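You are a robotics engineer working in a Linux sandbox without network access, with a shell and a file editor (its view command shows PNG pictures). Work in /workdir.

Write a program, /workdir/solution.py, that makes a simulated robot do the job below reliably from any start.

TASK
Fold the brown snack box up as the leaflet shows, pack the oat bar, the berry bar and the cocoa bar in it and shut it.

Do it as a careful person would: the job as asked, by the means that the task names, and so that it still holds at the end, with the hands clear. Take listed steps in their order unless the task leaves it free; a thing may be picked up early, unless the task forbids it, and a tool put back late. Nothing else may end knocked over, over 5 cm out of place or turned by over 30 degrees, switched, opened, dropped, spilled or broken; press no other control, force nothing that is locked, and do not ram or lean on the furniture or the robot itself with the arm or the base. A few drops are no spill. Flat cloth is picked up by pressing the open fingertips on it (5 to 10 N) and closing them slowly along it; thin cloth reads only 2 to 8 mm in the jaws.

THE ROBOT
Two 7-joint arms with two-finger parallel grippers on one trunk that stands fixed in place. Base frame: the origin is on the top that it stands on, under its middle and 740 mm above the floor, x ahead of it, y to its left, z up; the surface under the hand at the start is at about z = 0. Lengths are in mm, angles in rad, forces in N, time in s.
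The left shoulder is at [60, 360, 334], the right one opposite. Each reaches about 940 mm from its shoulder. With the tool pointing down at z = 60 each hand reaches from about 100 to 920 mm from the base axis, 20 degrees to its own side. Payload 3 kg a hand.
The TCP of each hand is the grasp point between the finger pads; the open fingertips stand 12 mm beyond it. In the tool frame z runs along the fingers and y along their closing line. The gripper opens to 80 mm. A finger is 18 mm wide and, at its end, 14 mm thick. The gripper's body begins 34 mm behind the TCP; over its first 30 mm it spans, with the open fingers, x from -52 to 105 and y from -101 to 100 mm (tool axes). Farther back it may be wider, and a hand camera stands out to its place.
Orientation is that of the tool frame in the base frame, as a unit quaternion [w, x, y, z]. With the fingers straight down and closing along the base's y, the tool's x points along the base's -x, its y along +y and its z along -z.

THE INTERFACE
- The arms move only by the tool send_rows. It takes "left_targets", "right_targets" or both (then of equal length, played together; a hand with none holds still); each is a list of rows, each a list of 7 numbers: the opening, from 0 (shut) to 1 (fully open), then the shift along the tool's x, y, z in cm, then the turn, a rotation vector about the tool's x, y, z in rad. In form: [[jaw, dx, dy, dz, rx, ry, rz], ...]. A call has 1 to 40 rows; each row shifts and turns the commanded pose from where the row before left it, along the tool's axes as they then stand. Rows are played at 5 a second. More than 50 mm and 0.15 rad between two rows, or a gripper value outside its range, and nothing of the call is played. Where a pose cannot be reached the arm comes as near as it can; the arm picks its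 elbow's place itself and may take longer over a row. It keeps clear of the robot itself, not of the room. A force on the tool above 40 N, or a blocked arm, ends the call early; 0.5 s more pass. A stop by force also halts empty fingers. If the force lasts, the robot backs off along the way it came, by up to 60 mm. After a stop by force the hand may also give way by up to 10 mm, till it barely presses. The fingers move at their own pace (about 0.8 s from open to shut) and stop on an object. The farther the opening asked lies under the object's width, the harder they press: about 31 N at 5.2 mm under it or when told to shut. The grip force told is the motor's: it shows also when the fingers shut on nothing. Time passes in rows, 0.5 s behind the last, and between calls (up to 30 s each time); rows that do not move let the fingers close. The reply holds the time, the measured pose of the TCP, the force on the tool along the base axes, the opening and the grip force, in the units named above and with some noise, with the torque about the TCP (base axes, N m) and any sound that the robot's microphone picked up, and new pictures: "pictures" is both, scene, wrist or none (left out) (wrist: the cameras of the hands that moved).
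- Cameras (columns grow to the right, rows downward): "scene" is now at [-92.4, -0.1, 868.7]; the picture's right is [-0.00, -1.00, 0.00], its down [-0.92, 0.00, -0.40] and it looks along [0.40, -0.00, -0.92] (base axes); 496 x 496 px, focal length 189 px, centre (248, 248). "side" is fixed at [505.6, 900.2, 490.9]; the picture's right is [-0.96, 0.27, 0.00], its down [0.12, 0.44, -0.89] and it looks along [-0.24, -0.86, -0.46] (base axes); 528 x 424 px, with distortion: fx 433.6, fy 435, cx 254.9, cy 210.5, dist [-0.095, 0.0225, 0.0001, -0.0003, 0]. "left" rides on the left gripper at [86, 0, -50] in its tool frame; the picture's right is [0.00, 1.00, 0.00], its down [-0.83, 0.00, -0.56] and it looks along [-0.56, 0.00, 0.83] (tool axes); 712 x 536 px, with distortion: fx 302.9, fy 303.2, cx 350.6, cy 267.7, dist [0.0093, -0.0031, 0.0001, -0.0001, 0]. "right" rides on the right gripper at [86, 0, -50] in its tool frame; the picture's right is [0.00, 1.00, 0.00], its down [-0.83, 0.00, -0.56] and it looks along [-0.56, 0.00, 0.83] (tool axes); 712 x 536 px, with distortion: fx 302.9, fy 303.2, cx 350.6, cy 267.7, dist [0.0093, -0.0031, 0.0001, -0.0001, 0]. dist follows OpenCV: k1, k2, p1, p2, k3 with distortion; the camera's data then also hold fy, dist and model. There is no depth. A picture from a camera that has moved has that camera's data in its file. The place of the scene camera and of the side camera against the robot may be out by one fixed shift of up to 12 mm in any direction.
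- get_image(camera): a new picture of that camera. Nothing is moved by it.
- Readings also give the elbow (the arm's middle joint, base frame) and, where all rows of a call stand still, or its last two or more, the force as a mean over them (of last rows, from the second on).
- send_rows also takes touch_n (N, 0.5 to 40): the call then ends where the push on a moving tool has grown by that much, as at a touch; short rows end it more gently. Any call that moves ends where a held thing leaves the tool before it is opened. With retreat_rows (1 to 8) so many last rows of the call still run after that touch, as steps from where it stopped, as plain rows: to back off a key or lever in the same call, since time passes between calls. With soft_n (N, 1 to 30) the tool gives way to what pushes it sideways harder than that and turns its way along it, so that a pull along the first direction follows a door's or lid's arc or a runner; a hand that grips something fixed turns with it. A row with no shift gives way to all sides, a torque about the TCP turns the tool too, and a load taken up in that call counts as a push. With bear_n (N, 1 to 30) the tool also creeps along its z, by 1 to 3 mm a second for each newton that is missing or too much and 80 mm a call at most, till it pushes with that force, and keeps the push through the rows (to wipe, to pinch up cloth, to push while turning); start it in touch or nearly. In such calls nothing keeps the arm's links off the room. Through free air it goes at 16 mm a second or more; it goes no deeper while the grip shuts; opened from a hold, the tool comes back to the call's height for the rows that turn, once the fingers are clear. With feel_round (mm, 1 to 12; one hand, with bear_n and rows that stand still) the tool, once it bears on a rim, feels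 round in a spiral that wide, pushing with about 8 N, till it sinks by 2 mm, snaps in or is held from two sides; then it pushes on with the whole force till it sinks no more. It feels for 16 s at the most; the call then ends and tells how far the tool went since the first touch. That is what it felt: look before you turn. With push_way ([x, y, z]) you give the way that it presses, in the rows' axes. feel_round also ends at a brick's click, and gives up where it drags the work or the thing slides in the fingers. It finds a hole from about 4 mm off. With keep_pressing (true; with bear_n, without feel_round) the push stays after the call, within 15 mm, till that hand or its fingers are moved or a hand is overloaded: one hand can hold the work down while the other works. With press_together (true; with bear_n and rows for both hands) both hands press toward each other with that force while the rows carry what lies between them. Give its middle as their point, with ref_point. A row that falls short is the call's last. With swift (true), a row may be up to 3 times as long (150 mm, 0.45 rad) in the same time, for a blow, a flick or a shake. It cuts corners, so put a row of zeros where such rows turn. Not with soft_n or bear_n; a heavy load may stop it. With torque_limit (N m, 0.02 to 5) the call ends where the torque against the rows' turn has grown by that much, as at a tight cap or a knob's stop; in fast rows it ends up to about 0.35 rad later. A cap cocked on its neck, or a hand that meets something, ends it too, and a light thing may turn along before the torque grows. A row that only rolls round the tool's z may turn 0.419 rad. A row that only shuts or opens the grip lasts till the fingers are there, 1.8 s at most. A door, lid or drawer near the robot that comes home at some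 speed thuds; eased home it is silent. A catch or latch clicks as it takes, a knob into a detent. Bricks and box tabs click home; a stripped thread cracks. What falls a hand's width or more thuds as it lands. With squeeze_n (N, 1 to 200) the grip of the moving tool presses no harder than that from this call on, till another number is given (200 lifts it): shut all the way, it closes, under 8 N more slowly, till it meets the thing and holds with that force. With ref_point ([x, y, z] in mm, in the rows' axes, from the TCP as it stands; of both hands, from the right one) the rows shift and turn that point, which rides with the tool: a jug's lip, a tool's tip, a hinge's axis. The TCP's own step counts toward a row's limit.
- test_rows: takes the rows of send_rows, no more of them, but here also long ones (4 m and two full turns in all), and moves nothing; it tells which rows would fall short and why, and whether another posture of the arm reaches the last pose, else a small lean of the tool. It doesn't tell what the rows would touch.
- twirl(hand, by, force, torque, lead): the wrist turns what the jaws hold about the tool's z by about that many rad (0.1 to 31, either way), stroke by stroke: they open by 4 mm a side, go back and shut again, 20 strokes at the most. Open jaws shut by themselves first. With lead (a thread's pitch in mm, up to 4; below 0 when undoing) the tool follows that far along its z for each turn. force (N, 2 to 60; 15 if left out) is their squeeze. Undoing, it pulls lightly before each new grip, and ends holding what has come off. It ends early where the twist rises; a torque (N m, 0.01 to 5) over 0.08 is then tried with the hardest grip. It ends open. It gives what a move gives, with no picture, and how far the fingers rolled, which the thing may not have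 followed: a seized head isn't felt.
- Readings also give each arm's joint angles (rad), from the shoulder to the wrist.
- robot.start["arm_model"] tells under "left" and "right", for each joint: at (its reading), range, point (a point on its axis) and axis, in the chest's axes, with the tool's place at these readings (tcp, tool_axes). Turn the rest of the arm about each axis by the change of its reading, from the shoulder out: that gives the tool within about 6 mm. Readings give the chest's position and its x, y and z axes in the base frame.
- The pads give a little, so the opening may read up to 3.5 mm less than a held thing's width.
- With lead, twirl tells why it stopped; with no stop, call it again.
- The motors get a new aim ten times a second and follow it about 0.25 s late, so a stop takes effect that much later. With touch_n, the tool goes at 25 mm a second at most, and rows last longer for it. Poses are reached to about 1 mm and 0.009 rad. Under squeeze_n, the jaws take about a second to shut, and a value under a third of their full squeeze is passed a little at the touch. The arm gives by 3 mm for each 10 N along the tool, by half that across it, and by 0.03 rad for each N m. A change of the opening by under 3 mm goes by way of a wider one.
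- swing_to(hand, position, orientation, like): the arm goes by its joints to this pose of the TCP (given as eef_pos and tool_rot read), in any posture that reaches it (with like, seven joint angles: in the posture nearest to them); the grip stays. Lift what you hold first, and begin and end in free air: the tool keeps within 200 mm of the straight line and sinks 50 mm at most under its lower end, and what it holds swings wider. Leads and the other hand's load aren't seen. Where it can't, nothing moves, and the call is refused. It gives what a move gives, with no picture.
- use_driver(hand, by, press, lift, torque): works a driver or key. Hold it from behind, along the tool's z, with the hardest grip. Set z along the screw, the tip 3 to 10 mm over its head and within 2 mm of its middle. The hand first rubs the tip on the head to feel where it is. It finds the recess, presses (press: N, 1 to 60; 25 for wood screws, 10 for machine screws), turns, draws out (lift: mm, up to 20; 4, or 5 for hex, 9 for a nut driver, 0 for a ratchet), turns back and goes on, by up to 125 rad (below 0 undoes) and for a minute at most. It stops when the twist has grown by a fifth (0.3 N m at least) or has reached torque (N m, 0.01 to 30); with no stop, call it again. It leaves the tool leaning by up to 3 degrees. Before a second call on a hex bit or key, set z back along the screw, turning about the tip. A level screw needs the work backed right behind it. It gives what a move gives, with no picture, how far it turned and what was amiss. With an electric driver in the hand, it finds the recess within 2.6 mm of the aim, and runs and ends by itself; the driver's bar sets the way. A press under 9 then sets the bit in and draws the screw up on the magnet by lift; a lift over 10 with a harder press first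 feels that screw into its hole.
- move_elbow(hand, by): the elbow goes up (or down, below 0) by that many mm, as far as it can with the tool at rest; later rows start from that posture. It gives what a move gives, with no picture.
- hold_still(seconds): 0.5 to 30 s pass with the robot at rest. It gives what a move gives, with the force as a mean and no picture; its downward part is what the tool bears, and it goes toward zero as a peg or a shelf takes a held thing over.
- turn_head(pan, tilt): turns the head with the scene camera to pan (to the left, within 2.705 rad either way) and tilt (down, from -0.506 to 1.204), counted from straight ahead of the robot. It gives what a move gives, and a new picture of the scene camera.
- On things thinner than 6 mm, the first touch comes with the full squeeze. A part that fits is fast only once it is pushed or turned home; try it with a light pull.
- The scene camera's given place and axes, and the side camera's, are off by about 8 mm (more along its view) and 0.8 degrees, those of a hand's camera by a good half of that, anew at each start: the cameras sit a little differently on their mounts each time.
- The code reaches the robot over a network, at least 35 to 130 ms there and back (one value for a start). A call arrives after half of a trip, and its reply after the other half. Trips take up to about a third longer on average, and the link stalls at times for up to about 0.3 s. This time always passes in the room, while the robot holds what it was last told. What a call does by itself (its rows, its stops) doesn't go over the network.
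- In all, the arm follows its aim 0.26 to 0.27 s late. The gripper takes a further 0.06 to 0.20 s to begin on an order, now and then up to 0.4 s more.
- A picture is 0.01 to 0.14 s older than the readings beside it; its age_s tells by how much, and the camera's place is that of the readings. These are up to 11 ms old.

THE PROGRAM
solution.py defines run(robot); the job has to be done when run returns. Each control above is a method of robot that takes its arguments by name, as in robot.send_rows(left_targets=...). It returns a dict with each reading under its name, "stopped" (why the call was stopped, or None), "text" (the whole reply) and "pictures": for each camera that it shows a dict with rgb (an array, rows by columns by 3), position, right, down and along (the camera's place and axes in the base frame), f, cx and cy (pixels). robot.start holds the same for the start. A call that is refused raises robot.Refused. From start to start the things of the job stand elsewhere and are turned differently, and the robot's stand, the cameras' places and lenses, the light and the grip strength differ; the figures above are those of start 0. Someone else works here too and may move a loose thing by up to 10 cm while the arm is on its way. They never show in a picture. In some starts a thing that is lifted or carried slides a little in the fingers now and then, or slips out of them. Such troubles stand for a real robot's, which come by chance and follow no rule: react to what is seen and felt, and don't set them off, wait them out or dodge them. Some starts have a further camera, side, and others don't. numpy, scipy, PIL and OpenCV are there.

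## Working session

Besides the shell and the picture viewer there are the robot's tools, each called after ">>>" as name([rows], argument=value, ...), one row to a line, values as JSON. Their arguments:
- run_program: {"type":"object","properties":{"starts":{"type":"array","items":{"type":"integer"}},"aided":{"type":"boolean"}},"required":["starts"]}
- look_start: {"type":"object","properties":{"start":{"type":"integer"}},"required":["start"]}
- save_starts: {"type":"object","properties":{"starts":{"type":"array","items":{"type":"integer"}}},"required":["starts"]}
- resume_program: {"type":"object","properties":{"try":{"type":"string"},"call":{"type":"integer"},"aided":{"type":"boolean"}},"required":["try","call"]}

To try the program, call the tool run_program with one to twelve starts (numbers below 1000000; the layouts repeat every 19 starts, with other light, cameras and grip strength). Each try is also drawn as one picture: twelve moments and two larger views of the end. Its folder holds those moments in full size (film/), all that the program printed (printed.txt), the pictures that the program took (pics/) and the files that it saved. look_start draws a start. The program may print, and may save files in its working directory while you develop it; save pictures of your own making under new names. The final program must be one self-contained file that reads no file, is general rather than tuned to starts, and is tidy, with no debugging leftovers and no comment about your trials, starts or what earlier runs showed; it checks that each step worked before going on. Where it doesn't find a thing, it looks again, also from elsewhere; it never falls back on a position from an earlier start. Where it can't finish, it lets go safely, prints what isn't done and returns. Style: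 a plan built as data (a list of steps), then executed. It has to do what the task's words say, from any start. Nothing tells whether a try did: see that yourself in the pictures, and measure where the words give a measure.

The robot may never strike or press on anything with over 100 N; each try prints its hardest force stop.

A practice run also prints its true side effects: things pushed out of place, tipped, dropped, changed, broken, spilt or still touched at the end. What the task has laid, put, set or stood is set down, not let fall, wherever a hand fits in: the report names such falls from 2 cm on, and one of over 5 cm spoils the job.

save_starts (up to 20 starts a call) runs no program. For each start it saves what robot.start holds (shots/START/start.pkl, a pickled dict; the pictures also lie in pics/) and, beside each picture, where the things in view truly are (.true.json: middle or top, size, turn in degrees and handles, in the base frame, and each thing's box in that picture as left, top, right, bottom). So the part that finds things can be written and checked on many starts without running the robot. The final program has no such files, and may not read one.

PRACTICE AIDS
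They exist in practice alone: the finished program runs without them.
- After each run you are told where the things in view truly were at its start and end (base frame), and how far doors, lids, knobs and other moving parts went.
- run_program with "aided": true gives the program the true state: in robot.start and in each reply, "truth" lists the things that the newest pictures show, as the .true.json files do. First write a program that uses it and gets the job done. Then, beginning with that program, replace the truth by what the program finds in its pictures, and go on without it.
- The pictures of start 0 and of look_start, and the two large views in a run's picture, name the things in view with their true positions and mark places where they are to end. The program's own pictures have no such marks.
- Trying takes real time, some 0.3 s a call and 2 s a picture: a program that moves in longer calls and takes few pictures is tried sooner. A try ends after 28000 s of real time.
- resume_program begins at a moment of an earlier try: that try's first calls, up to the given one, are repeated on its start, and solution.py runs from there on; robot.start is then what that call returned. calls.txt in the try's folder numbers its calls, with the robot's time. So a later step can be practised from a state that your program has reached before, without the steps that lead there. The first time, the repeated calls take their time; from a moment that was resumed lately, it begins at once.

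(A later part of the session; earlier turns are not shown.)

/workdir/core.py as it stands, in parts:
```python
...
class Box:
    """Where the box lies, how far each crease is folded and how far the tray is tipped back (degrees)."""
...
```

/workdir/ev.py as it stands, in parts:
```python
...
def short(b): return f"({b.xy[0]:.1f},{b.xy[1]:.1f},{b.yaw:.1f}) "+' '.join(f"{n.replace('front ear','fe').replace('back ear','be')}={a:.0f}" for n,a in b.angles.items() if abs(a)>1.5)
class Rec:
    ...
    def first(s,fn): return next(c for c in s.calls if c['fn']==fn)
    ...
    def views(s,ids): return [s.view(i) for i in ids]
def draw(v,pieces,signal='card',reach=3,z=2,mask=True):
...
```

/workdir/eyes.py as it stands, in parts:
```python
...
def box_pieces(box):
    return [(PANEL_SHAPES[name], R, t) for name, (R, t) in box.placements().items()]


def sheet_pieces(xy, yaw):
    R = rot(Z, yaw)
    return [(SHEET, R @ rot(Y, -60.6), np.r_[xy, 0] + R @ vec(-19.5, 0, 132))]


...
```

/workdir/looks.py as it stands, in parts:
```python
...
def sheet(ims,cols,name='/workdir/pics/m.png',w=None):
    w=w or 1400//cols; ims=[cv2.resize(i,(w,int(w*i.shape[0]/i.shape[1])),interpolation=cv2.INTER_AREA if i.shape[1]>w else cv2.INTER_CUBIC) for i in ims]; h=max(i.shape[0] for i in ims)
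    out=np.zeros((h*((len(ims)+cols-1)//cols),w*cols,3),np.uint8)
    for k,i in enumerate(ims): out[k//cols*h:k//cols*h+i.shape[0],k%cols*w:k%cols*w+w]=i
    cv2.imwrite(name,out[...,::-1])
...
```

```bash
cd /workdir; cat dbg.py mkdev.sh mk.sh lv.sh tr.py ev.py looks.py sub.py
```

```text
import time,pickle,os,functools
np.set_printoptions(suppress=True,precision=1,linewidth=200)
NAMES={'left side':'side+','right side':'side-','left front ear':'front ear+','right front ear':'front ear-','left back ear':'back ear+','right back ear':'back ear-','front wall':'front','wall top':'top','inner wall':'inner','back wall':'back','lid':'lid','lid flap':'flap','left lid wing':'wing+','right lid wing':'wing-'}
LOG=open('log.txt','w'); REC=open('looks.pkl','wb'); T0=time.time(); STATE={'n':0,'clock':0,'step':'','truth':None}
def log(*a): print(f"{STATE['n']:4d} {STATE['clock']:6.1f}",*a,file=LOG,flush=True)
def short(b): return f"({b.xy[0]:.1f},{b.xy[1]:.1f},{b.yaw:.1f}) "+' '.join(f"{n.replace('front ear','fe').replace('back ear','be')}={a:.0f}" for n,a in b.angles.items() if abs(a)>1.5)
class Truth:
    def __init__(s): s.box=Box(); s.easel=None; s.bars={}; s.things={}; s.seen=set()
    def note(s,truth):
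        piv=[]; box=s.box=s.box.folded({}); tilt=0; s.seen=set()
        for t in truth or []:
            n=t['name'].replace('brown snack box','').strip(); s.seen.add(NAMES.get(n,n))
            if n=='leaflet': s.easel=(np.array(t['centre'][:2]),t['yaw']+90)
            if n=='': box.yaw=(t['yaw']+360)%360-180; tilt=t['tilt']; box.angles['floor']=tilt; box.xy=np.array(t['centre'][:2])+91.5*(1-cos(tilt))*box.R[:2,1]; piv.append((vec(0,0,0),t['centre']))
            if n in NAMES: box.angles[NAMES[n]]=t['now']
            if n.endswith(' bar'): s.bars[n[:-4]]=(Place(*t['centre'][:2],max(0,t['foot_top_z'][0]),t['yaw']),t['tilt'])
            if n=='battery pack' and t['centre'][0]<600: s.things[n]=(rot(Z,t['yaw']),vec(*t['centre']),vec(*t['size'])/2); s.bars['battery']=(Place(*t['centre'][:2],0,t['yaw']+90),0)
        if piv and tilt<1:
            T=Box(angles=box.angles).placements()
            for t in truth:
                n=NAMES.get(t['name'].replace('brown snack box','').strip())
                if n in ('side+','side-','front','back','lid','flap','top','inner') and (n in ('side+','side-','front','back') or abs(t['pivot'][2])<3):
                    R,o=T[n]; piv.append((o+R@vec(*PANELS[n][1],1.5),t['pivot']))
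            if len(piv)>3:
                a=np.array([p[0][:2] for p in piv]); b=np.array([p[1][:2] for p in piv]); za=(a-a.mean(0))@[1,1j]; zb=(b-b.mean(0))@[1,1j]
                yaw=np.degrees(np.angle((zb*za.conj()).sum()))
                if abs(yaw-box.yaw)<0.7: box.yaw=yaw; box.xy=b.mean(0)-rot(Z,yaw)[:2,:2]@a.mean(0)
TRUTH=Truth()
def plain(x):
    if isinstance(x,Box): return {'xy':x.xy,'yaw':x.yaw,'angles':dict(x.angles)}
    if isinstance(x,Place): return tuple(x)
    return x
class Loud:
    def __init__(s,r): s.r=r; s.start=r.start; s.Refused=r.Refused; s.job=None; s.shots=0; TRUTH.note(r.start.get('truth'))
    def __getattr__(s,n):
        def f(**k):
            STATE['n']+=1
            try: r=getattr(s.r,n)(**k)
            except s.r.Refused as e: STATE['n']-=1; log('  REFUSED',n,str(e)[:200]); raise
            STATE['clock']=r.get('clock',STATE['clock'])
            if n=='get_image':
                TRUTH.note(r.get('truth')); p=dict(r['pictures'][k['camera']]); p['rgb']=cv2.imencode('.png',p['rgb'])[1]; s.shots+=1
                r['pictures'][k['camera']]['id']=s.shots
                pickle.dump(('shot',s.shots,k['camera'],p,{a:b for a,b in {**s.job.arms.reply,**r}.items() if a not in('pictures','text','arm_model')}),REC); REC.flush()
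                return r
            h=k.get('hand') or ('left' if 'left_targets' in k else 'right' if 'right_targets' in k else None)
            extra=[l[:220] for l in r['text'].split('\n') if l.strip() and not l.startswith(('left_','right_','left joints','right joints','clock','chest','head','stops so far','hardest')) and 'changed by as much' not in l]
            if h:
                b=s.job.box; log('    ',n[:5],h[0],b.local(vec(*r[h+'_eef_pos'])),'F',vec(*r[h+'_contact_force'])@b.R,'w',r[h+'_width'],*[f'{a}={v}' for a,v in k.items() if a in('bear_n','touch_n','squeeze_n')],*([f"| hold {vec(*r[OTHER[h]+'_contact_force'])@b.R} dq {np.abs(np.array(r[OTHER[h]+'_joint angles'])-s.job.arms.joints(OTHER[h])).max():.3f}"] if OTHER[h] in s.job.arms.engaged else []),*extra)
                q={x:vec(*r[x+'_joint angles'])[None] for x in OTHER}; P,g=s.job.room.gaps(h,q[h],r[h+'_width']/80,False); g['apart']=arms_apart(P,spheres(OTHER[h],q[OTHER[h]],r[OTHER[h]+'_width']/80)[0])
                g={a:round(v[0]) for a,v in g.items() if v[0]<6 and a in('joints','mast','itself','wall','easel','apart') and not(a=='easel' and 'leaf' in STATE['step'])}
                if g or 'leant' in r['text']: log('     TIGHT',g,q[h][0].round(2).tolist())
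            if n=='swing_to' and np.abs(np.array(r[h+'_joint angles'])-k['like']).max()>0.15: log('     swing off',(np.array(r[h+'_joint angles'])-k['like']).round(2).tolist())
            return r
        return f
def why(room,t):
    g=room.gaps(t.way.hand,t.Q,t.way.jaw,False)[1]; g['box']=g['box'][:2]
    if isinstance(t.way.detail,Box): return t.way.hand[0]+f' at {room.box.local(t.way.poses[1][0])} to '+short(t.way.detail)
    return t.way.hand[0]+str(np.round(np.hstack([np.ravel(d) for d in (t.way.detail if isinstance(t.way.detail,tuple) else [t.way.detail or 0])])).astype(int).tolist()).replace(' ','')+''.join(f' {k[:2]}{v.min():.0f}' for k,v in g.items() if v.min()<22)
class TrueEyes:
    def __init__(s,arms): s.arms=arms
    def take(s,*cams):
        out=[]
        for c in cams:
            r=s.arms.robot.get_image(camera=c); out.append({'id':r['pictures'][c].get('id'),'camera':c,'seen':set(TRUTH.seen)})
        return out
    def has(s,views,n): return any(n in v['seen'] for v in views)
    def find_leaflet(s,views): return TRUTH.easel if s.has(views,'leaflet') else None
    def fit_box(s,views,box,panels=(),expected=None): return TRUTH.box.folded({}) if views else None
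    find_box=fit_box
    def calibrate(s,views,box): return box
    def find_bar(s,views,name): return TRUTH.bars[name][0] if s.has(views,name+' bar') or name=='battery' else None
    def find_wall(s,views): return TRUTH.things['battery pack'][1][1]-962
    def on_table(s,P): return np.abs(P[...,1]-s.table_end-610)<600
    def bare(s,views,P): return (block_gap(P[...,None,:],0,TRUTH.things.values())>5)&s.on_table(P)
    mounts=slack=table=table_end=None
    find_thing=find_bar
    def find_table(s,views): return s.find_wall(views)+32
def recorded(E):
    for name in ('find_leaflet','fit_box','find_box','calibrate','find_thing','find_table'):
        def wrapped(s,views,*a,_f=getattr(E,name),_n=name,**kw):
            t=time.time(); s.debug=None; out=_f(s,views,*a,**kw); _n={'find_thing':'find_bar','find_table':'find_wall'}.get(_n,_n); ids=[v['id'] if isinstance(v,dict) else v.picture.get('id') for v in views]
            pickle.dump(('call',_n,ids,[plain(x) for x in a],plain(out),{'box':plain(TRUTH.box),'easel':TRUTH.easel,'bars':{n:(tuple(p),t) for n,(p,t) in TRUTH.bars.items()}},STATE['step'],STATE['n']),REC); REC.flush()
            T=TRUTH.box; e=''
            if isinstance(out,Box): e=f"err {T.local(np.r_[out.xy,0])[:2]} {out.yaw-T.yaw:.1f} "+' '.join(f'{n}{out.angles[n]-T.angles[n]:+.0f}' for n in PANELS if abs(out.angles[n]-T.angles[n])>5)
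            elif _n=='find_bar' and out and a[0] in TRUTH.bars: p=TRUTH.bars[a[0]][0]; e=f"err {(vec(*out[:3])-p[:3])@rot(Z,p.yaw)} {wrap(out.yaw-p.yaw,180):.1f}"
            elif _n=='find_leaflet' and out and TRUTH.easel: e=f"err {out[0]-TRUTH.easel[0]} {out[1]-TRUTH.easel[1]:.1f}"
            elif out is None: e='true '+short(T) if 'box' in _n else ''
            log('  ',_n,ids,a[0] if _n=='find_bar' else '',short(out) if isinstance(out,Box) else np.array(out) if isinstance(out,Place) else out,e,np.round(s.debug[:2]) if 'box' in _n and s.debug else '',f'{time.time()-t:.1f}s')
            if _n=='calibrate': pickle.dump(s.mounts,open('mounts.pkl','wb')); log('     ',s.mounts)
            return out
        setattr(E,name,wrapped)
    return E
def watch():
    begin,carry_out=Arms.begin,Job.carry_out
    def b(s,t): log('   begin',round(t.room),why(s.room,t)); return begin(s,t)
    Arms.begin=b
    init=Trouble.__init__
    def ti(s,m): log('!! TROUBLE',m); print(f"   ! {STATE['n']} {STATE['step']}: {m[:110]}"); init(s,m)
    Trouble.__init__=ti
    def c(s,step):
        k=(PLAN+TIDYING).index(step); STATE['step']=f"{k} {step.action.__name__}{''.join(' '+str(a) for a in step.arguments[:1])}"
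        pickle.dump({'box':plain(s.box),'true':plain(TRUTH.box),'easel':s.room.easel,'home':s.leaflet_home,'wall':s.room.wall,'things':TRUTH.things,'bars':{n:tuple(p) for n,p in s.places.items()},'offsets':(s.eyes.mounts,s.eyes.slack,s.eyes.table,s.eyes.table_end),'clicks':s.arms.clicks,'n':STATE['n'],'clock':STATE['clock']},open(f'state{k}.pkl','wb'))
        log('== STEP',STATE['step'],f'real {time.time()-T0:.0f} cpu {time.process_time():.0f}'); return carry_out(s,step)
    Job.carry_out=c
def dev_run(robot,eyes=None,first=0,last=99,state=None):
    global Eyes
    Eyes=recorded(eyes or TrueEyes); watch(); loud=Loud(robot); job=loud.job=Job(loud)
    if state:
        s=pickle.load(open(state,'rb')); job.room.box=Box(**s['box']); TRUTH.box=Box(**s['true']); job.room.easel=s['easel']; job.leaflet_home=s['home']; STATE['n']=s['n']; job.room.wall=s['wall']; TRUTH.things=s['things']
        for n,p in s['bars'].items(): job.note(n,Place(*p))
        e=job.eyes; e.mounts,e.slack,e.table,e.table_end=s['offsets']; e.offsets=dict(e.mounts); job.arms.clicks=s['clicks']
    for k,step in enumerate(PLAN+TIDYING):
        if first<=k<=last:
            reason=job.carry_out(step)
            if reason: print('FAILED',k,step.words,reason); break
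    log('== END'); print('end',STATE['n'],round(STATE['clock']),'s; real',round(time.time()-T0),'cpu',round(time.process_time()),short(job.box))
    return job
def trace(*words):
    mv=Arms.move
    def move(s,hand,*p,**k):
        r=mv(s,hand,*p,**k)
        if any(w in STATE['step'] for w in words) and p and hand not in s.engaged and (s.engaged or 'shut' in STATE['step']): s.robot.get_image(camera=hand); log('        ',short(TRUTH.box))
        return r
    Arms.move=move
EYES=eyes.py sh mk.sh <<E
def run(robot): dev_run(robot, Eyes)
E
python -c "import solution" && rm -f log.txt looks.pkl; python -m pyflakes solution.py 2>/dev/null | head; date
cat core.py arms.py ways.py $EYES job.py dbg.py > solution.py; cat >> solution.py
# lv.sh RUN FROM TO : compact log between call numbers
awk -v a=$2 -v b=$3 '$1>=a && $1<=b' runs/$1/log.txt | grep -v "swing off" | sed -E 's/side\+=[0-9]+ side-=[0-9]+ //; s/stopped in row/STOP/; s/\(the readings.*//; s/the force on the tool//; s/send_ //; s/ +/ /g; s/front ear/fe/g; s/back ear/be/g' | cut -c1-${4:-200}
from ev import *
shots,calls=load(sys.argv[1]); a,b=int(sys.argv[2]),int(sys.argv[3])
for c in calls:
    if a<=c['n']<=b: print(c['n'],c['fn'],c['ids'],short(Box(**c['truth']['box'])).split(') ')[0]+')',{k:round(v) for k,v in c['truth']['box']['angles'].items() if k in('floor','back','lid','flap')},{k:np.round([*p,t]).astype(int).tolist() for k,(p,t) in c['truth']['bars'].items() if k!='battery'})
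import sys,glob,time
from looks import *
exec(''.join(open('/workdir/'+f).read() for f in('core.py','arms.py','ways.py','eyes.py')))
np.set_printoptions(suppress=True,precision=2,linewidth=200)
RUNS='100_start22 100_start24 100_start25 100_start26 100_start38 092_start20 092_start42 092_start46 092_start54 090_start23 090_start27 090_start35 090_start36 086_start21'.split()
def short(b): return f"({b.xy[0]:.1f},{b.xy[1]:.1f},{b.yaw:.1f}) "+' '.join(f"{n.replace('front ear','fe').replace('back ear','be')}={a:.0f}" for n,a in b.angles.items() if abs(a)>1.5)
class Rec:
    def __init__(s,run):
        s.run=run; s.shots,s.calls=load(run); s.arms=Arms.__new__(Arms); s.arms.room=Room(); s.eyes=Eyes(s.arms)
        c=s.first('find_leaflet'); s.views(c['ids'])
    def cal(s): s.eyes.mounts=pickle.load(open('off.pkl','rb')).get(s.run) or pickle.load(open(f'runs/{s.run}/mounts.pkl','rb')); s.eyes.table_end=s.first('find_wall')['out']+(32 if s.run<'101' else 0); s.eyes.offsets=dict(s.eyes.mounts); s.eyes.slack=.2
    def know(s,c): s.arms.room.box=Box(**c['truth']['box']); s.arms.room.easel=c['truth']['easel']
    def first(s,fn): return next(c for c in s.calls if c['fn']==fn)
    def view(s,i):
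        sh=s.shots[i]; s.arms.reply=sh['readings']; s.arms.jaw={h:s.arms.width(h)/80 for h in OTHER}; v=s.eyes.view(sh['camera'],pic(sh)); v.id=i; return v
    def views(s,ids): return [s.view(i) for i in ids]
def draw(v,pieces,signal='card',reach=3,z=2,mask=True):
    im=cv2.resize(v.picture['rgb'],None,fx=z,fy=z,interpolation=cv2.INTER_CUBIC)
    if mask:
        m=cv2.resize(np.uint8(v.robot<3000),None,fx=8*z,fy=8*z,interpolation=cv2.INTER_NEAREST)[:im.shape[0],:im.shape[1]]; cv2.drawContours(im,cv2.findContours(m,1,2)[0],-1,(0,200,255),1)
    if pieces:
        e=v.edges(pieces,signal,reach); R,t=(np.array([p[i] for p in pieces])[e.piece] for i in(1,2)); P=(R@e.local[...,None])[...,0]+t
        for px,f,c in zip(v.project(P)[0],e.free,e.contrast): cv2.circle(im,tuple(np.int32((px+.5)*z-.5)),max(1,z-0),((0,255,0) if c>.5 else (255,0,0)) if f else ((255,255,0) if c>.5 else (255,0,255)),-1)
    return label(im,str(getattr(v,'id','')))
import pickle,cv2,numpy as np
def load(run):
    f=open(f'/workdir/runs/{run}/looks.pkl','rb'); shots={}; calls=[]; step=''
    try:
        while True:
            r=pickle.load(f)
            if r[0]=='shot': shots[r[1]]={'camera':r[2],'pic':r[3],'readings':r[4]}
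            else:
                calls.append(dict(zip(('fn','ids','args','out','truth','step','n'),r[1:])))
                for i in r[2]:
                    if i in shots: shots[i].setdefault('step',r[6])
    except (EOFError,pickle.UnpicklingError): pass
    return shots,calls
def pic(s):
    p=dict(s['pic']); p['rgb']=cv2.imdecode(p['rgb'],1); return p
def sheet(ims,cols,name='/workdir/pics/m.png',w=None):
    w=w or 1400//cols; ims=[cv2.resize(i,(w,int(w*i.shape[0]/i.shape[1])),interpolation=cv2.INTER_AREA if i.shape[1]>w else cv2.INTER_CUBIC) for i in ims]; h=max(i.shape[0] for i in ims)
    out=np.zeros((h*((len(ims)+cols-1)//cols),w*cols,3),np.uint8)
    for k,i in enumerate(ims): out[k//cols*h:k//cols*h+i.shape[0],k%cols*w:k%cols*w+w]=i
    cv2.imwrite(name,out[...,::-1])
def label(im,t): im=np.ascontiguousarray(im); cv2.putText(im,t,(3,14),0,0.45,(255,255,0),1,cv2.LINE_AA); return im
def sub(f,a,b):
    s=open(f).read(); assert s.count(a)==1,(f,a,s.count(a)); open(f,'w').write(s.replace(a,b))
def cut(f,a,b,new):
    s=open(f).read(); i=s.index(a); j=s.index(b,i); open(f,'w').write(s[:i]+new+s[j:])
```

```bash
cd /workdir; grep -n "STEP 1[234]" runs/105_start69/log.txt runs/105_start70/log.txt runs/105_start67/log.txt; sh lv.sh 105_start69 300 336 190
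```

```text
runs/105_start69/log.txt:277: 268  529.1 == STEP 12 raise_front real 800 cpu 113
runs/105_start69/log.txt:318: 308  593.5 == STEP 13 roll_over real 880 cpu 124
runs/105_start69/log.txt:352: 341  655.5 == STEP 14 raise_back real 967 cpu 134
runs/105_start70/log.txt:274: 266  522.2 == STEP 12 raise_front real 767 cpu 111
runs/105_start70/log.txt:314: 305  582.0 == STEP 13 roll_over real 845 cpu 122
runs/105_start67/log.txt:365: 375  708.8 == STEP 12 raise_front real 1108 cpu 177
runs/105_start67/log.txt:446: 454  842.8 == STEP 13 roll_over real 1273 cpu 198
 301 585.4 l [ 12.9 146.1 126.5] F [-0.2 -0.6 -0.3] w 0.1 | hold [-2. -5.1 24.9] dq 0.000
 302 586.2 r [ 0.5 -58.1 20.7] F [0.5 0.1 0.8] w 79.7
 303 587.3 r [ 0.6 -58.9 84.9] F [-0.5 -1.2 -0.7] w 79.7
 304 590.2 swing r [ 46.9 -317.5 370.1] F [-0.2 0.4 0.7] w 79.7
 305 591.6 l [ 13. 146. 126.7] F [-0.2 -0.4 -0.4] w 79.6
 306 593.5 swing l [ 0.3 36.9 249.8] F [ 0.2 -0.5 1. ] w 79.6
 308 593.5 fit_box [61, 62] (283.6,-59.6,-0.0) fe+=85 fe-=85 be+=86 be-=85 front=41 top=37 inner=8 err [-0.2 -0.2] 0.1 top-6 inner+7 [186. 185.] 11.8s
 308 593.5 == STEP 13 roll_over real 880 cpu 124
 308 593.5 begin 27 l[25,180]
 309 600.7 l [ 1.4 35.3 249.3] F [ 0.5 0.2 -0.2] w 39.8
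 310 603.1 swing l [ 25.4 181.6 123. ] F [ 0.3 0.3 -0.1] w 39.8
 310 603.1 begin 21 r[20,-118,90,-20]
 311 606.1 swing r [ 19.9 -122. 81. ] F [0.6 0.8 0.2] w 79.7 | hold [ 0.4 0.9 -0.1] dq 0.002
 313 606.1 fit_box [63, 64] (283.7,-58.9,-0.1) fe+=85 fe-=83 be+=87 be-=86 front=43 top=26 inner=18 err [-0.1 0.4] 0.1 top-16 inner+17 [166. 165.] 27.1s
 314 613.8 r [ 20.3 -122.6 23.8] F [ 0.6 -0.3 -0.4] w 79.7
 315 616.0 r [ 19.9 -123. 17.3] F [-1. -0. 7.4] w 79.6 bear_n=7
 316 616.8 r [ 19.9 -123. 17.2] F [-1.4 0.9 14.8] w 79.6
 317 617.6 r [ 19.9 -123. 17.1] F [-2.4 1.8 18.7] w 79.6
 318 618.4 r [ 19.9 -123. 17.1] F [-2. 1.4 17.4] w 79.6
 319 619.2 l [ 24.6 177.7 87.3] F [ 0.1 -0.4 0.3] w 39.8 | hold [-3.3 1.3 19.4] dq 0.000
 320 623.2 l [24.5 85.7 64.1] F [1.9 0.2 4.5] w 39.8 | hold [-2.3 0.8 18.6] dq 0.002
 321 624.2 l [24.4 95. 64.2] F [1.1 0.8 2.2] w 57.8 | hold [-3.1 1.5 18. ] dq 0.000
 322 626.3 l [24.2 81.6 51.5] F [-0.2 -0.3 6.2] w 27.7 | hold [-2.5 1.1 17.7] dq 0.000
 323 627.9 l [24. 77.8 23.2] F [0.6 1.2 4.1] w 31.3 | hold [-1.6 1.5 17.9] dq 0.002
 324 629.6 l [23.8 80.8 22.5] F [ 0.5 -2.9 -0.3] w 25.5 | hold [-2.1 0.8 17.8] dq 0.002
 325 630.9 l [23.9 82.6 23.3] F [-0.6 -5.6 3. ] w 21.0 | hold [-3.1 0.3 18.3] dq 0.002
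 326 632.3 l [23.9 86.8 24.4] F [ 0.1 -4.6 4.5] w 12.3 | hold [-2.1 1. 18.1] dq 0.002
 327 634.1 l [24.2 88.5 24.4] F [-0.6 -1.5 4.5] w 9.1 squeeze_n=24 | hold [-1.2 0.3 17.6] dq 0.002
 328 634.9 l [24.2 88.5 24.2] F [-0.4 -2.4 4.8] w 9.4 squeeze_n=6 | hold [-1.7 2.2 18. ] dq 0.001
 329 638.3 l [24.4 88.5 16.2] F [-2.3 3.3 24.5] w 9.5 bear_n=24 | hold [-1.1 2.2 18.2] dq 0.001 heard: click, click
 330 640.3 l [24.2 88.8 16.4] F [ 0.2 -0.8 1. ] w 15.9 squeeze_n=6 | hold [-1.7 1.3 18.1] dq 0.000
 331 642.9 l [24.5 87.6 15.7] F [-6.5 4.1 23.6] w 15.9 bear_n=24 | hold [-0.8 1.5 17.5] dq 0.002
 332 644.8 l [24.5 87.6 16. ] F [ 1.3 0.1 -0.8] w 31.7 squeeze_n=200 | hold [-1.8 0.8 17.5] dq 0.002
 333 645.8 l [25. 88.1 75.8] F [-0.7 -0.3 0.6] w 31.7 | hold [-1. 1.3 17.9] dq 0.000
 334 646.7 r [ 19.6 -122.8 25.6] F [-0.7 0.2 0.3] w 79.7
 335 647.7 r [ 19.6 -122.4 85.1] F [-0.3 1. -0.6] w 79.7
 336 651.4 swing r [ 46.5 -320. 370.7] F [-0.8 0.2 0.3] w 79.7
```

```bash
cd /workdir; sh lv.sh 105_start70 305 375 230
```

```text
 305 582.0 fit_box [64, 65] (283.5,-59.2,0.5) fe+=88 fe-=86 be+=85 be-=85 front=39 top=34 inner=12 err [-0.7 0.2] 0.3 top-13 inner+11 [188. 188.] 15.2s
 305 582.0 == STEP 13 roll_over real 845 cpu 122
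 305 582.0 begin 26 l[25,0]
 306 589.0 l [ 0.1 35.8 249.6] F [-0.3 0.2 -0.9] w 40.2
 307 592.5 swing l [ 25.3 181.4 122. ] F [-0.3 -0.1 0.2] w 40.2
 307 592.5 begin 23 r[20,-118,90,-20]
 308 595.5 swing r [ 20.3 -121.3 81.2] F [-0.3 0.5 0.5] w 79.8 | hold [ 0.4 -0. -0.4] dq 0.002
 310 595.5 fit_box [66, 67] (283.9,-59.6,0.2) fe+=86 fe-=86 be+=85 be-=85 front=38 top=34 inner=15 err [-0.4 -0.4] 0.0 top-14 inner+14 [178. 177.] 8.5s
 311 601.7 r [ 20.9 -123. 24.3] F [-0.1 -0.5 0. ] w 79.8
 312 603.9 r [ 20.3 -122.7 17.4] F [-1.4 0.1 8. ] w 79.8 bear_n=7
 313 604.7 r [ 20.3 -122.7 17.3] F [-2.5 0.5 14.3] w 79.8
 314 605.5 r [ 20.3 -122.7 17.2] F [-2.8 0.5 18.6] w 79.8
 315 606.2 r [ 20.3 -122.7 17.2] F [-2.6 1.3 18.3] w 79.8
 316 607.0 l [ 23.6 180.7 86. ] F [-0.7 0.1 0.1] w 40.2 | hold [-1.9 0.3 17. ] dq 0.001
 317 611.0 l [26.1 87.3 65.2] F [-0.2 0.6 3.1] w 40.1 | hold [-2. -0.2 18.1] dq 0.001
 318 612.0 l [25.4 96. 65.9] F [1.1 0.6 1.5] w 57.9 | hold [-2.7 0.3 17.8] dq 0.000
 319 614.0 l [25.1 82.1 49.9] F [ 3.1 -0.4 5.3] w 29.0 | hold [-3.3 0.6 18.2] dq 0.000
 320 616.3 l [24.9 77.6 24. ] F [ 0.9 -0.3 4. ] w 32.3 | hold [-2.2 0.4 17.7] dq 0.000
 321 617.5 l [25.1 81.5 24.5] F [-0.6 -1.2 2.5] w 39.4 | hold [-0.9 0.2 3. ] dq 0.003 STOP 3 (left hand): the held thing left the tool; the commanded pose is now the measured one
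 322 619.3 l [25. 84. 24.2] F [-0.1 -0.1 4.2] w 22.9 | hold [-0.6 0.1 1. ] dq 0.002
 323 620.4 l [25.4 86.5 24.5] F [ 0.8 -2.6 2.6] w 20.9 | hold [0.8 1.4 1.9] dq 0.000
 324 622.0 l [25.5 86.7 24.5] F [-0.9 -2.6 3.3] w 20.4 squeeze_n=24 | hold [-0.2 1.1 1.8] dq 0.000
 325 623.0 l [25.1 87.8 23.6] F [-0.9 -1.4 0.9] w 32.6 squeeze_n=200 | hold [0.8 0.6 1. ] dq 0.000
 326 624.0 l [24.4 89.3 85.3] F [-0.4 0.4 0.2] w 32.5 | hold [-0.1 -0.5 1.1] dq 0.000
 327 624.8 r [ 21.5 -123.7 31.4] F [ 0.9 -0.1 0.2] w 79.8
 328 625.8 r [ 20.5 -121.4 85.3] F [-0.1 0.2 -0.4] w 79.8
 329 629.5 swing r [ 45.4 -318.4 369.9] F [-0.5 -0.3 -0.5] w 79.8
 330 630.6 l [24.1 88.9 85.8] F [-0.1 0.2 -0.3] w 79.7
 331 632.4 swing l [-58.3 76. 249.8] F [-0.8 0.9 -0.8] w 79.7
 333 632.4 fit_box [68, 69] (284.2,-55.9,0.5) fe+=86 fe-=86 be+=86 be-=85 front=44 top=55 inner=43 err [-0.3 -5.5] 0.2 front-6 [230. 229.] 24.5s
 333 632.4 begin 25 l[25,0]
 334 640.3 l [-57.9 72.5 249.7] F [-0.1 0.6 0.2] w 40.1
 335 642.3 swing l [ 24.7 181.8 122. ] F [-0.2 -0.1 -1. ] w 40.1
 335 642.3 begin 25 r[20,-118,90,-20]
 336 645.2 swing r [ 20.8 -122.1 81.1] F [ 0.8 0.3 -0.3] w 79.8 | hold [-0.4 -1. 0.6] dq 0.004
 338 645.2 fit_box [70, 71] (284.2,-52.8,0.2) fe+=86 fe-=86 be+=86 be-=85 front=49 top=18 inner=63 err [-0.3 -2.5] -0.0 top-37 inner+23 [156. 149.] 13.5s
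 339 652.5 r [ 19.7 -121.5 23.4] F [-0.5 0.1 0.4] w 79.8
 340 654.6 r [ 20.1 -121.1 17.4] F [-0.9 -0.8 7.5] w 79.7 bear_n=7
 341 655.4 r [ 20.2 -121.1 17.3] F [-1.6 -0.5 14.4] w 79.7
 342 656.2 r [ 20.2 -121.1 17.2] F [-3.9 0.4 19.3] w 79.7
 343 657.0 r [ 20.2 -121.1 17.2] F [-2.4 0.5 17. ] w 79.7
 344 658.2 l [ 24.6 148.7 84.9] F [ 0.9 0.5 -1.2] w 40.1 | hold [-3.1 0.9 18.8] dq 0.002
 345 661.7 l [25.5 86.5 64.9] F [1. 1.3 1. ] w 39.9 | hold [-2.3 1.1 17.4] dq 0.002
 346 662.7 l [26.1 95.1 65.1] F [-0. -0.4 -0.4] w 58.0 | hold [-2.1 -0.4 18.9] dq 0.000
 347 664.7 l [26.5 83.6 59. ] F [-2.8 10.6 23.6] w 44.5 | hold [-2.6 0.2 18. ] dq 0.000
 348 665.8 l [27.5 81.7 60.2] F [1. 3.1 4. ] w 35.5 | hold [ 0.4 -1.1 1.2] dq 0.003 STOP 3 (left hand): passed its limit at 40 N 
 348 665.8 !! TROUBLE the left hand was stopped: STOP 3 (left hand): passed its limit at 40 N 
 349 667.2 l [27.2 82.5 83.3] F [-0.2 0.4 0.1] w 31.9 | hold [-0.1 -0.5 2.3] dq 0.002
 350 668.0 r [ 19.7 -120.9 30.5] F [-0.6 -0.3 -0.3] w 79.8
 351 669.0 r [ 19.9 -121.4 85.4] F [0. 0.9 0.4] w 79.8
 352 672.5 swing r [ 44.9 -325.5 370.4] F [-0.4 -0.6 -0.3] w 79.8
 353 673.7 l [27.4 82.4 83.5] F [-1. -0.4 -0.3] w 79.2
 354 675.5 swing l [-58.4 72.9 249.7] F [ 0.3 -0.5 -0.4] w 79.2
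 356 675.5 fit_box [72, 73] (285.1,-63.1,0.6) fe+=86 fe-=86 be+=86 be-=85 front=48 top=50 inner=16 err [-0.1 -1.1] -0.1 top-6 inner+9 [234. 234.] 16.3s
 356 675.5 begin 28 l[25,0]
 357 683.2 l [-58.7 83.5 249.5] F [-0.4 1. 0.5] w 39.7
 358 685.1 swing l [ 25.3 181.8 121.4] F [ 0.3 0.2 -0.5] w 39.7
 358 685.1 begin 23 r[20,-118,90,-20]
 359 688.0 swing r [ 20.3 -121.6 81.6] F [-0.5 -0.3 -0.5] w 79.8 | hold [-0.1 0.2 -0.7] dq 0.005
 361 688.0 fit_box [74, 75] (285.0,-63.4,0.3) fe+=85 fe-=86 be+=86 be-=84 front=50 top=17 inner=56 err [-0.2 -1.4] -0.2 top-39 inner+49 [167. 165.] 19.4s
 362 695.6 r [ 20.7 -123.2 22.2] F [ 0.9 -0.5 0.6] w 79.8
 363 697.8 r [ 20.5 -123.5 17.4] F [-0.1 -1.4 7.4] w 79.4 bear_n=7
 364 698.5 r [ 20.5 -123.5 17.3] F [-1.7 1.4 14.9] w 79.4
 365 699.3 r [ 20.5 -123.5 17.2] F [-2.7 0.8 17.9] w 79.4
 366 700.1 r [ 20.5 -123.5 17.2] F [-3.2 0.8 17.9] w 79.4
 367 701.2 l [ 25.2 152.8 88.5] F [-0.2 0.2 0.2] w 39.7 | hold [-2.8 -0.6 19.2] dq 0.002
 368 704.6 l [24.7 85.8 66.4] F [-0.5 -1.2 3.9] w 39.7 | hold [-3. 0.8 18.8] dq 0.002
 369 705.6 l [25.4 94.9 65.9] F [-0.3 -0.3 3.1] w 57.9 | hold [-2.5 1.3 18.4] dq 0.000
 370 707.6 l [25.8 81.6 60. ] F [-4.1 3.7 27.1] w 29.4 | hold [-1.8 0.7 18.5] dq 0.002
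 371 708.6 l [26.1 77.4 62.5] F [-1.4 2.2 9.9] w 32.5 | hold [ 0.3 -0.1 1.8] dq 0.004 STOP 3 (left hand): passed its limit at 48 N 
 371 708.6 !! TROUBLE the left hand was stopped: STOP 3 (left hand): passed its limit at 48 N 
 372 709.9 l [25. 78.6 84. ] F [ 0.5 -0.8 0.5] w 31.9 | hold [-0.7 0. -0.3] dq 0.002
 373 710.7 r [ 20.3 -123.9 32. ] F [-0.1 0.5 -1. ] w 79.9
 374 711.7 r [ 20.2 -125. 84.4] F [ 0.3 -0.2 -0.1] w 79.9
 375 715.1 swing r [ 43.5 -314.9 370.7] F [ 0.7 -0.3 0.7] w 79.9
```

```bash
cd /workdir; sh lv.sh 105_start67 454 500 230
```

```text
 454 842.8 fit_box [107, 108] (283.6,-55.5,-0.1) fe+=86 fe-=85 be+=85 be-=85 front=31 top=51 inner=16 err [-0.6 0.3] -0.1 front-15 top+17 inner+8 [217. 216.] 12.5s
 454 842.8 == STEP 13 roll_over real 1273 cpu 198
 454 842.8 begin 25 l[25,0]
 455 851.2 l [ 0.1 35.9 249.1] F [1. 0.2 1.3] w 39.6
 456 854.8 swing l [ 24.8 181.7 122.5] F [ 0.6 0.1 -0.3] w 39.6
 456 854.8 begin 23 r[20,-118,90,-20]
 457 857.8 swing r [ 20.1 -121.8 81.9] F [-0.3 -0.5 -0.4] w 79.5 | hold [-0.5 -0. 0.4] dq 0.002
 459 857.8 fit_box [109, 110] (283.5,-55.8,-0.3) fe+=86 fe-=84 be+=86 be-=85 front=48 top=23 inner=17 err [-0.7 -0.3] -0.2 top-11 inner+9 [165. 160.] 21.3s
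 460 865.4 r [ 18.8 -123. 23.1] F [ 0.2 -0.1 -0.5] w 79.5
 461 867.6 r [ 18.8 -122.7 17.5] F [ 0.1 -0.1 5.3] w 79.5 bear_n=7
 462 868.5 r [ 18.8 -122.8 17.3] F [-1.7 3.2 14.2] w 79.5
 463 869.3 r [ 18.8 -122.8 17.2] F [-2.8 2.6 19. ] w 79.5
 464 870.1 r [ 18.8 -122.8 17.2] F [-3. 2.4 18.1] w 79.5
 465 871.0 l [ 22. 172.7 91.6] F [-0.3 -0.3 0.3] w 39.6 | hold [-3.3 2.4 21.6] dq 0.000
 466 874.8 l [28.9 87.3 64.2] F [ 1.7 -1. 6.2] w 39.5 | hold [-4. 2.9 22.8] dq 0.000
 467 875.9 l [26.2 95. 66.2] F [ 2.7 -0.8 2.7] w 57.8 | hold [-3.5 2.6 21.2] dq 0.000
 468 878.0 l [25.6 83. 53.8] F [0.9 0.3 6.7] w 28.0 | hold [-3.2 3.1 21.7] dq 0.000
 469 879.6 l [25.6 78.6 25.2] F [ 0.6 -2. 3.8] w 32.2 | hold [-4.1 3.5 22. ] dq 0.000
 470 880.9 l [25.1 81.7 24.7] F [-0.3 -1. 0.1] w 25.5 | hold [0.9 0. 0.9] dq 0.005 STOP 3 (left hand): the held thing left the tool; the commanded pose is now the measured one
 471 882.6 l [25.4 84.1 25.5] F [ 0.4 -0.3 4. ] w 21.2 | hold [0.3 1.3 1.7] dq 0.002
 472 883.9 l [26. 86.5 25.5] F [-0.8 -2.1 7.1] w 18.5 | hold [-0.5 0.6 2.1] dq 0.001
 473 885.5 l [26. 86.8 25.5] F [-0.8 -2.5 8.3] w 17.9 squeeze_n=24 | hold [-0.5 0.6 2.4] dq 0.000
 474 887.6 l [26.2 87.1 26.4] F [ 0.4 -1.1 1.5] w 32.0 squeeze_n=200 | hold [ 0.5 -0.2 2.2] dq 0.002
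 475 888.6 l [24. 87.7 80.4] F [-0.3 1.3 0.6] w 32.0 | hold [ 0.3 -0.9 3.6] dq 0.000
 476 889.5 r [ 18.9 -123.1 30.7] F [-0.6 0.9 -0.5] w 79.5
 477 890.5 r [ 17.4 -121.5 83.9] F [-0. 0.3 -0.9] w 79.5
 478 894.2 swing r [ 47.9 -322.2 369.7] F [0.3 0. 0.2] w 79.5
 479 895.0 l [23.9 87.9 85.4] F [-0.1 0.4 0. ] w 31.7
 480 896.2 l [24. 87.9 85.3] F [ 0. -0.3 -0.1] w 80.0
 481 898.1 swing l [ 31.9 96.8 181.2] F [-0.1 -0.2 -0.3] w 80.0
 482 899.8 swing l [-58.3 73.1 249.8] F [-0.1 -0. 0.4] w 80.0
 484 899.8 fit_box [111, 112] (283.9,-56.7,-0.4) fe+=86 fe-=84 be+=86 be-=85 front=48 top=50 inner=54 err [-0.7 -1.4] -0.1 inner+6 [236. 236.] 9.5s
 484 899.8 begin 26 l[25,180]
 485 907.0 l [-58.6 73.7 249.6] F [ 0.4 0.3 -0.5] w 40.1
 486 911.0 swing l [ 24.6 181.5 122. ] F [-1.2 0.3 -0.7] w 40.1
 486 911.0 begin 21 r[20,-118,90,-20]
 487 914.0 swing r [ 20.6 -122.5 81.5] F [0.6 0. 0.1] w 79.5 | hold [ 0.2 -0.5 -0.4] dq 0.002
 489 914.0 fit_box [113, 114] (283.4,-55.8,-0.5) fe+=86 fe-=84 be+=86 be-=85 front=50 top=22 inner=58 err [-1.3 -0.5] -0.2 top-31 inner+10 [144. 126.] 13.8s
 490 921.2 r [ 20.1 -122.6 23.6] F [-0.8 0.2 -0.6] w 79.5
 491 923.4 r [ 20.4 -123.3 17.3] F [-2.1 0.3 7.3] w 79.3 bear_n=7
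 492 924.2 r [ 20.4 -123.2 17.2] F [-1.3 -1.9 14.4] w 79.3
 493 925.0 r [ 20.4 -123.2 17.1] F [-3.3 -1.6 16.9] w 79.3
 494 925.9 r [ 20.4 -123.2 17.1] F [-2.9 -3.3 17.4] w 79.3
 495 926.9 l [ 23.2 147.1 85.6] F [0.7 0.4 0.2] w 40.1 | hold [-2. -1.3 16.8] dq 0.000
 496 930.2 l [26.4 88.7 63.1] F [-0.1 -0. 1.2] w 40.1 | hold [-3.3 -1.9 17.5] dq 0.000
 497 931.2 l [25.5 94.9 64.2] F [-0.4 -0.7 0.6] w 57.9 | hold [-1.7 -1.1 16.6] dq 0.000
 498 933.2 l [25.6 82.5 51.9] F [-0.6 3.6 1.8] w 31.7 | hold [-2.4 -2.3 17.9] dq 0.000
 499 935.4 l [25.6 78.2 27.5] F [-0.4 8.5 8.9] w 34.7 | hold [-2.7 -2.2 17.6] dq 0.000
 500 937.2 l [25.4 83.6 25.9] F [ 1. 10.4 7. ] w 30.3 | hold [-1.6 -2.7 17. ] dq 0.002
```

```bash
cd /workdir; grep -n "STEP\|TROUBLE\|calibrate\|find_box\|find_leaf\|find_wall" runs/105_start71/log.txt | cut -c1-220 | head -60
```

```text
1:   0    0.0 == STEP 0 find_things real 0 cpu 1
6:   7    7.6    find_leaflet [1, 2, 3]  (array([440., 130.]), np.float64(-3.4790941877532404)) err [ 6. 30.] -1.5  2.4s
8:   7    7.6    find_box [1, 2, 3]  (53.7,220.7,-0.3) fe+=52 inner=43 wing+=19 err [-3.2 47.7] 0.7 front ear++52 inner+43 wing++19 [47. 43.] 11.9s
9:   7    7.6    find_wall [1, 2, 3]  -518   0.6s
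10:   7    7.6 == STEP 1 set_leaflet_aside real 25 cpu 7
11:   7    7.6    find_leaflet [1, 2, 3]  (array([433.9, 160.9]), np.float64(-2.694251136141871)) err [-0.1 60.9] -0.7  3.6s
15:  11   19.7    find_leaflet [4, 5]  (array([431.8, 156.6]), np.float64(-2.079682271026106)) err [-2.2 56.6] -0.1  1.7s
25:  23   38.8    find_leaflet [6, 7, 8]  (array([514.3, 135.7]), np.float64(-0.14440670062422434)) err [80.3 35.7] 1.9  5.0s
26:  23   38.8 == STEP 2 calibrate real 61 cpu 12
28:  23   38.8    find_box [6, 7, 8]  (53.5,217.9,-0.2) fe+=49 inner=43 wing+=19 err [-3.3 44.9] 0.8 front ear++49 inner+43 wing++19 [45. 41.] 10.9s
46:  53   95.0    calibrate [9, 10, 11, 12, 13, 14, 15, 16, 17, 18, 19, 20, 21]  None   4.9s
48:  53   95.0 !! TROUBLE the pictures of the blank do not agree
50:  53   95.0    find_box [19, 20, 21]  (54.5,217.2,-0.2) fe+=48 inner=43 wing+=19 err [-2.3 44.1] 0.8 front ear++48 inner+43 wing++19 [47. 43.] 8.4s
67:  82  150.5    calibrate [22, 23, 24, 25, 26, 27, 28, 29, 30, 31, 32, 33, 34]  None   8.3s
69:  82  150.5 !! TROUBLE the pictures of the blank do not agree
71:  82  150.5    find_box [32, 33, 34]  (54.8,216.2,-0.3) fe+=46 inner=43 wing+=19 err [-1.9 43.2] 0.7 front ear++46 inner+43 wing++19 [46. 42.] 11.8s
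88: 111  206.0    calibrate [35, 36, 37, 38, 39, 40, 41, 42, 43, 44, 45, 46, 47]  None   7.2s
90: 111  206.0 !! TROUBLE the pictures of the blank do not agree
92: 111  206.0    find_box [45, 46, 47]  (54.9,214.3,-0.4) fe+=45 inner=43 wing+=19 err [-1.8 41.3] 0.6 front ear++45 inner+43 wing++19 [47. 43.] 9.4s
109: 140  260.8    calibrate [48, 49, 50, 51, 52, 53, 54, 55, 56, 57, 58, 59, 60]  None   6.6s
111: 140  260.8 !! TROUBLE the pictures of the blank do not agree
113: 140  260.8    find_box [58, 59, 60]  (54.9,214.0,-0.5) fe+=44 inner=43 wing+=19 err [-1.8 41. ] 0.5 front ear++44 inner+43 wing++19 [48. 43.] 8.8s
130: 169  316.0    calibrate [61, 62, 63, 64, 65, 66, 67, 68, 69, 70, 71, 72, 73]  None   3.2s
132: 169  316.0 !! TROUBLE the pictures of the blank do not agree
134: 169  316.0    find_box [71, 72, 73]  (54.8,212.9,-0.5) fe+=43 inner=43 wing+=19 err [-1.9 39.8] 0.5 front ear++43 inner+43 wing++19 [48. 44.] 7.9s
151: 198  371.5    calibrate [74, 75, 76, 77, 78, 79, 80, 81, 82, 83, 84, 85, 86]  (55.3,175.8,-0.8) fe+=43 inner=43 wing+=19 err [-0.8  2.8] 0.2 front ear++43 inner+43 wing++19  6.7s
153: 198  371.5    find_leaflet [1, 2, 3]  (array([433.3, 104.6]), np.float64(-2.3720560722212882)) err [-82.7  34.6] -2.4  5.0s
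154: 198  371.5    find_leaflet [84, 85, 86]  (array([516.4,  70.2]), np.float64(0.39848698906371904)) err [0.4 0.2] 0.4  4.2s
155: 198  371.5    find_wall [84, 85, 86]  -514   0.3s
157: 198  371.5 == STEP 3 clear_bar oat real 596 cpu 91
161: 198  371.5 == STEP 4 clear_bar berry real 602 cpu 95
163: 198  371.5 == STEP 5 clear_bar cocoa real 603 cpu 96
173: 205  401.7 !! TROUBLE the right hand was stopped: stopped in row 3 (right hand): the held thing left the tool; the commanded pose is now the measured one
194: 228  434.8 == STEP 6 fold_side side+ real 682 cpu 113
214: 246  486.3 !! TROUBLE the box is not where it was
223: 254  503.4 !! TROUBLE the box is not where it was
232: 262  519.9 !! TROUBLE the box is not where it was
241: 270  537.0 !! TROUBLE the box is not where it was
251: 279  553.2 !! TROUBLE the box is not where it was
260: 287  570.5 !! TROUBLE the box is not where it was
```

```bash
cd /workdir; cat > t71.py <<'E'
from ev import *
r=Rec('105_start71')
c=r.first('find_box')
vs=r.views([1,2,3])
box=Box(**c['truth']['box'])
ims=[draw(v,box_pieces(box)+sheet_pieces(*c['truth']['easel']),z=1) for v in vs]
pal=np.uint8([(90,90,120),(200,140,70),(255,200,0),(230,230,230),(255,255,255),(255,255,0),(255,0,255),(90,40,10)])
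ims+=[pal[v.kinds] for v in vs]
sheet(ims,3)
print(r.eyes.table, c['truth']['easel'], short(box))
E
OMP_NUM_THREADS=1 python t71.py
```

```text
{'scene': array([-0.08,  0.16,  0.63], dtype=float32), 'left': array([-0.08,  0.16,  0.62], dtype=float32), 'right': array([-0.09,  0.14,  0.63], dtype=float32)} (array([434., 100.]), -2.0) (56.0,173.0,-1.0) 
```

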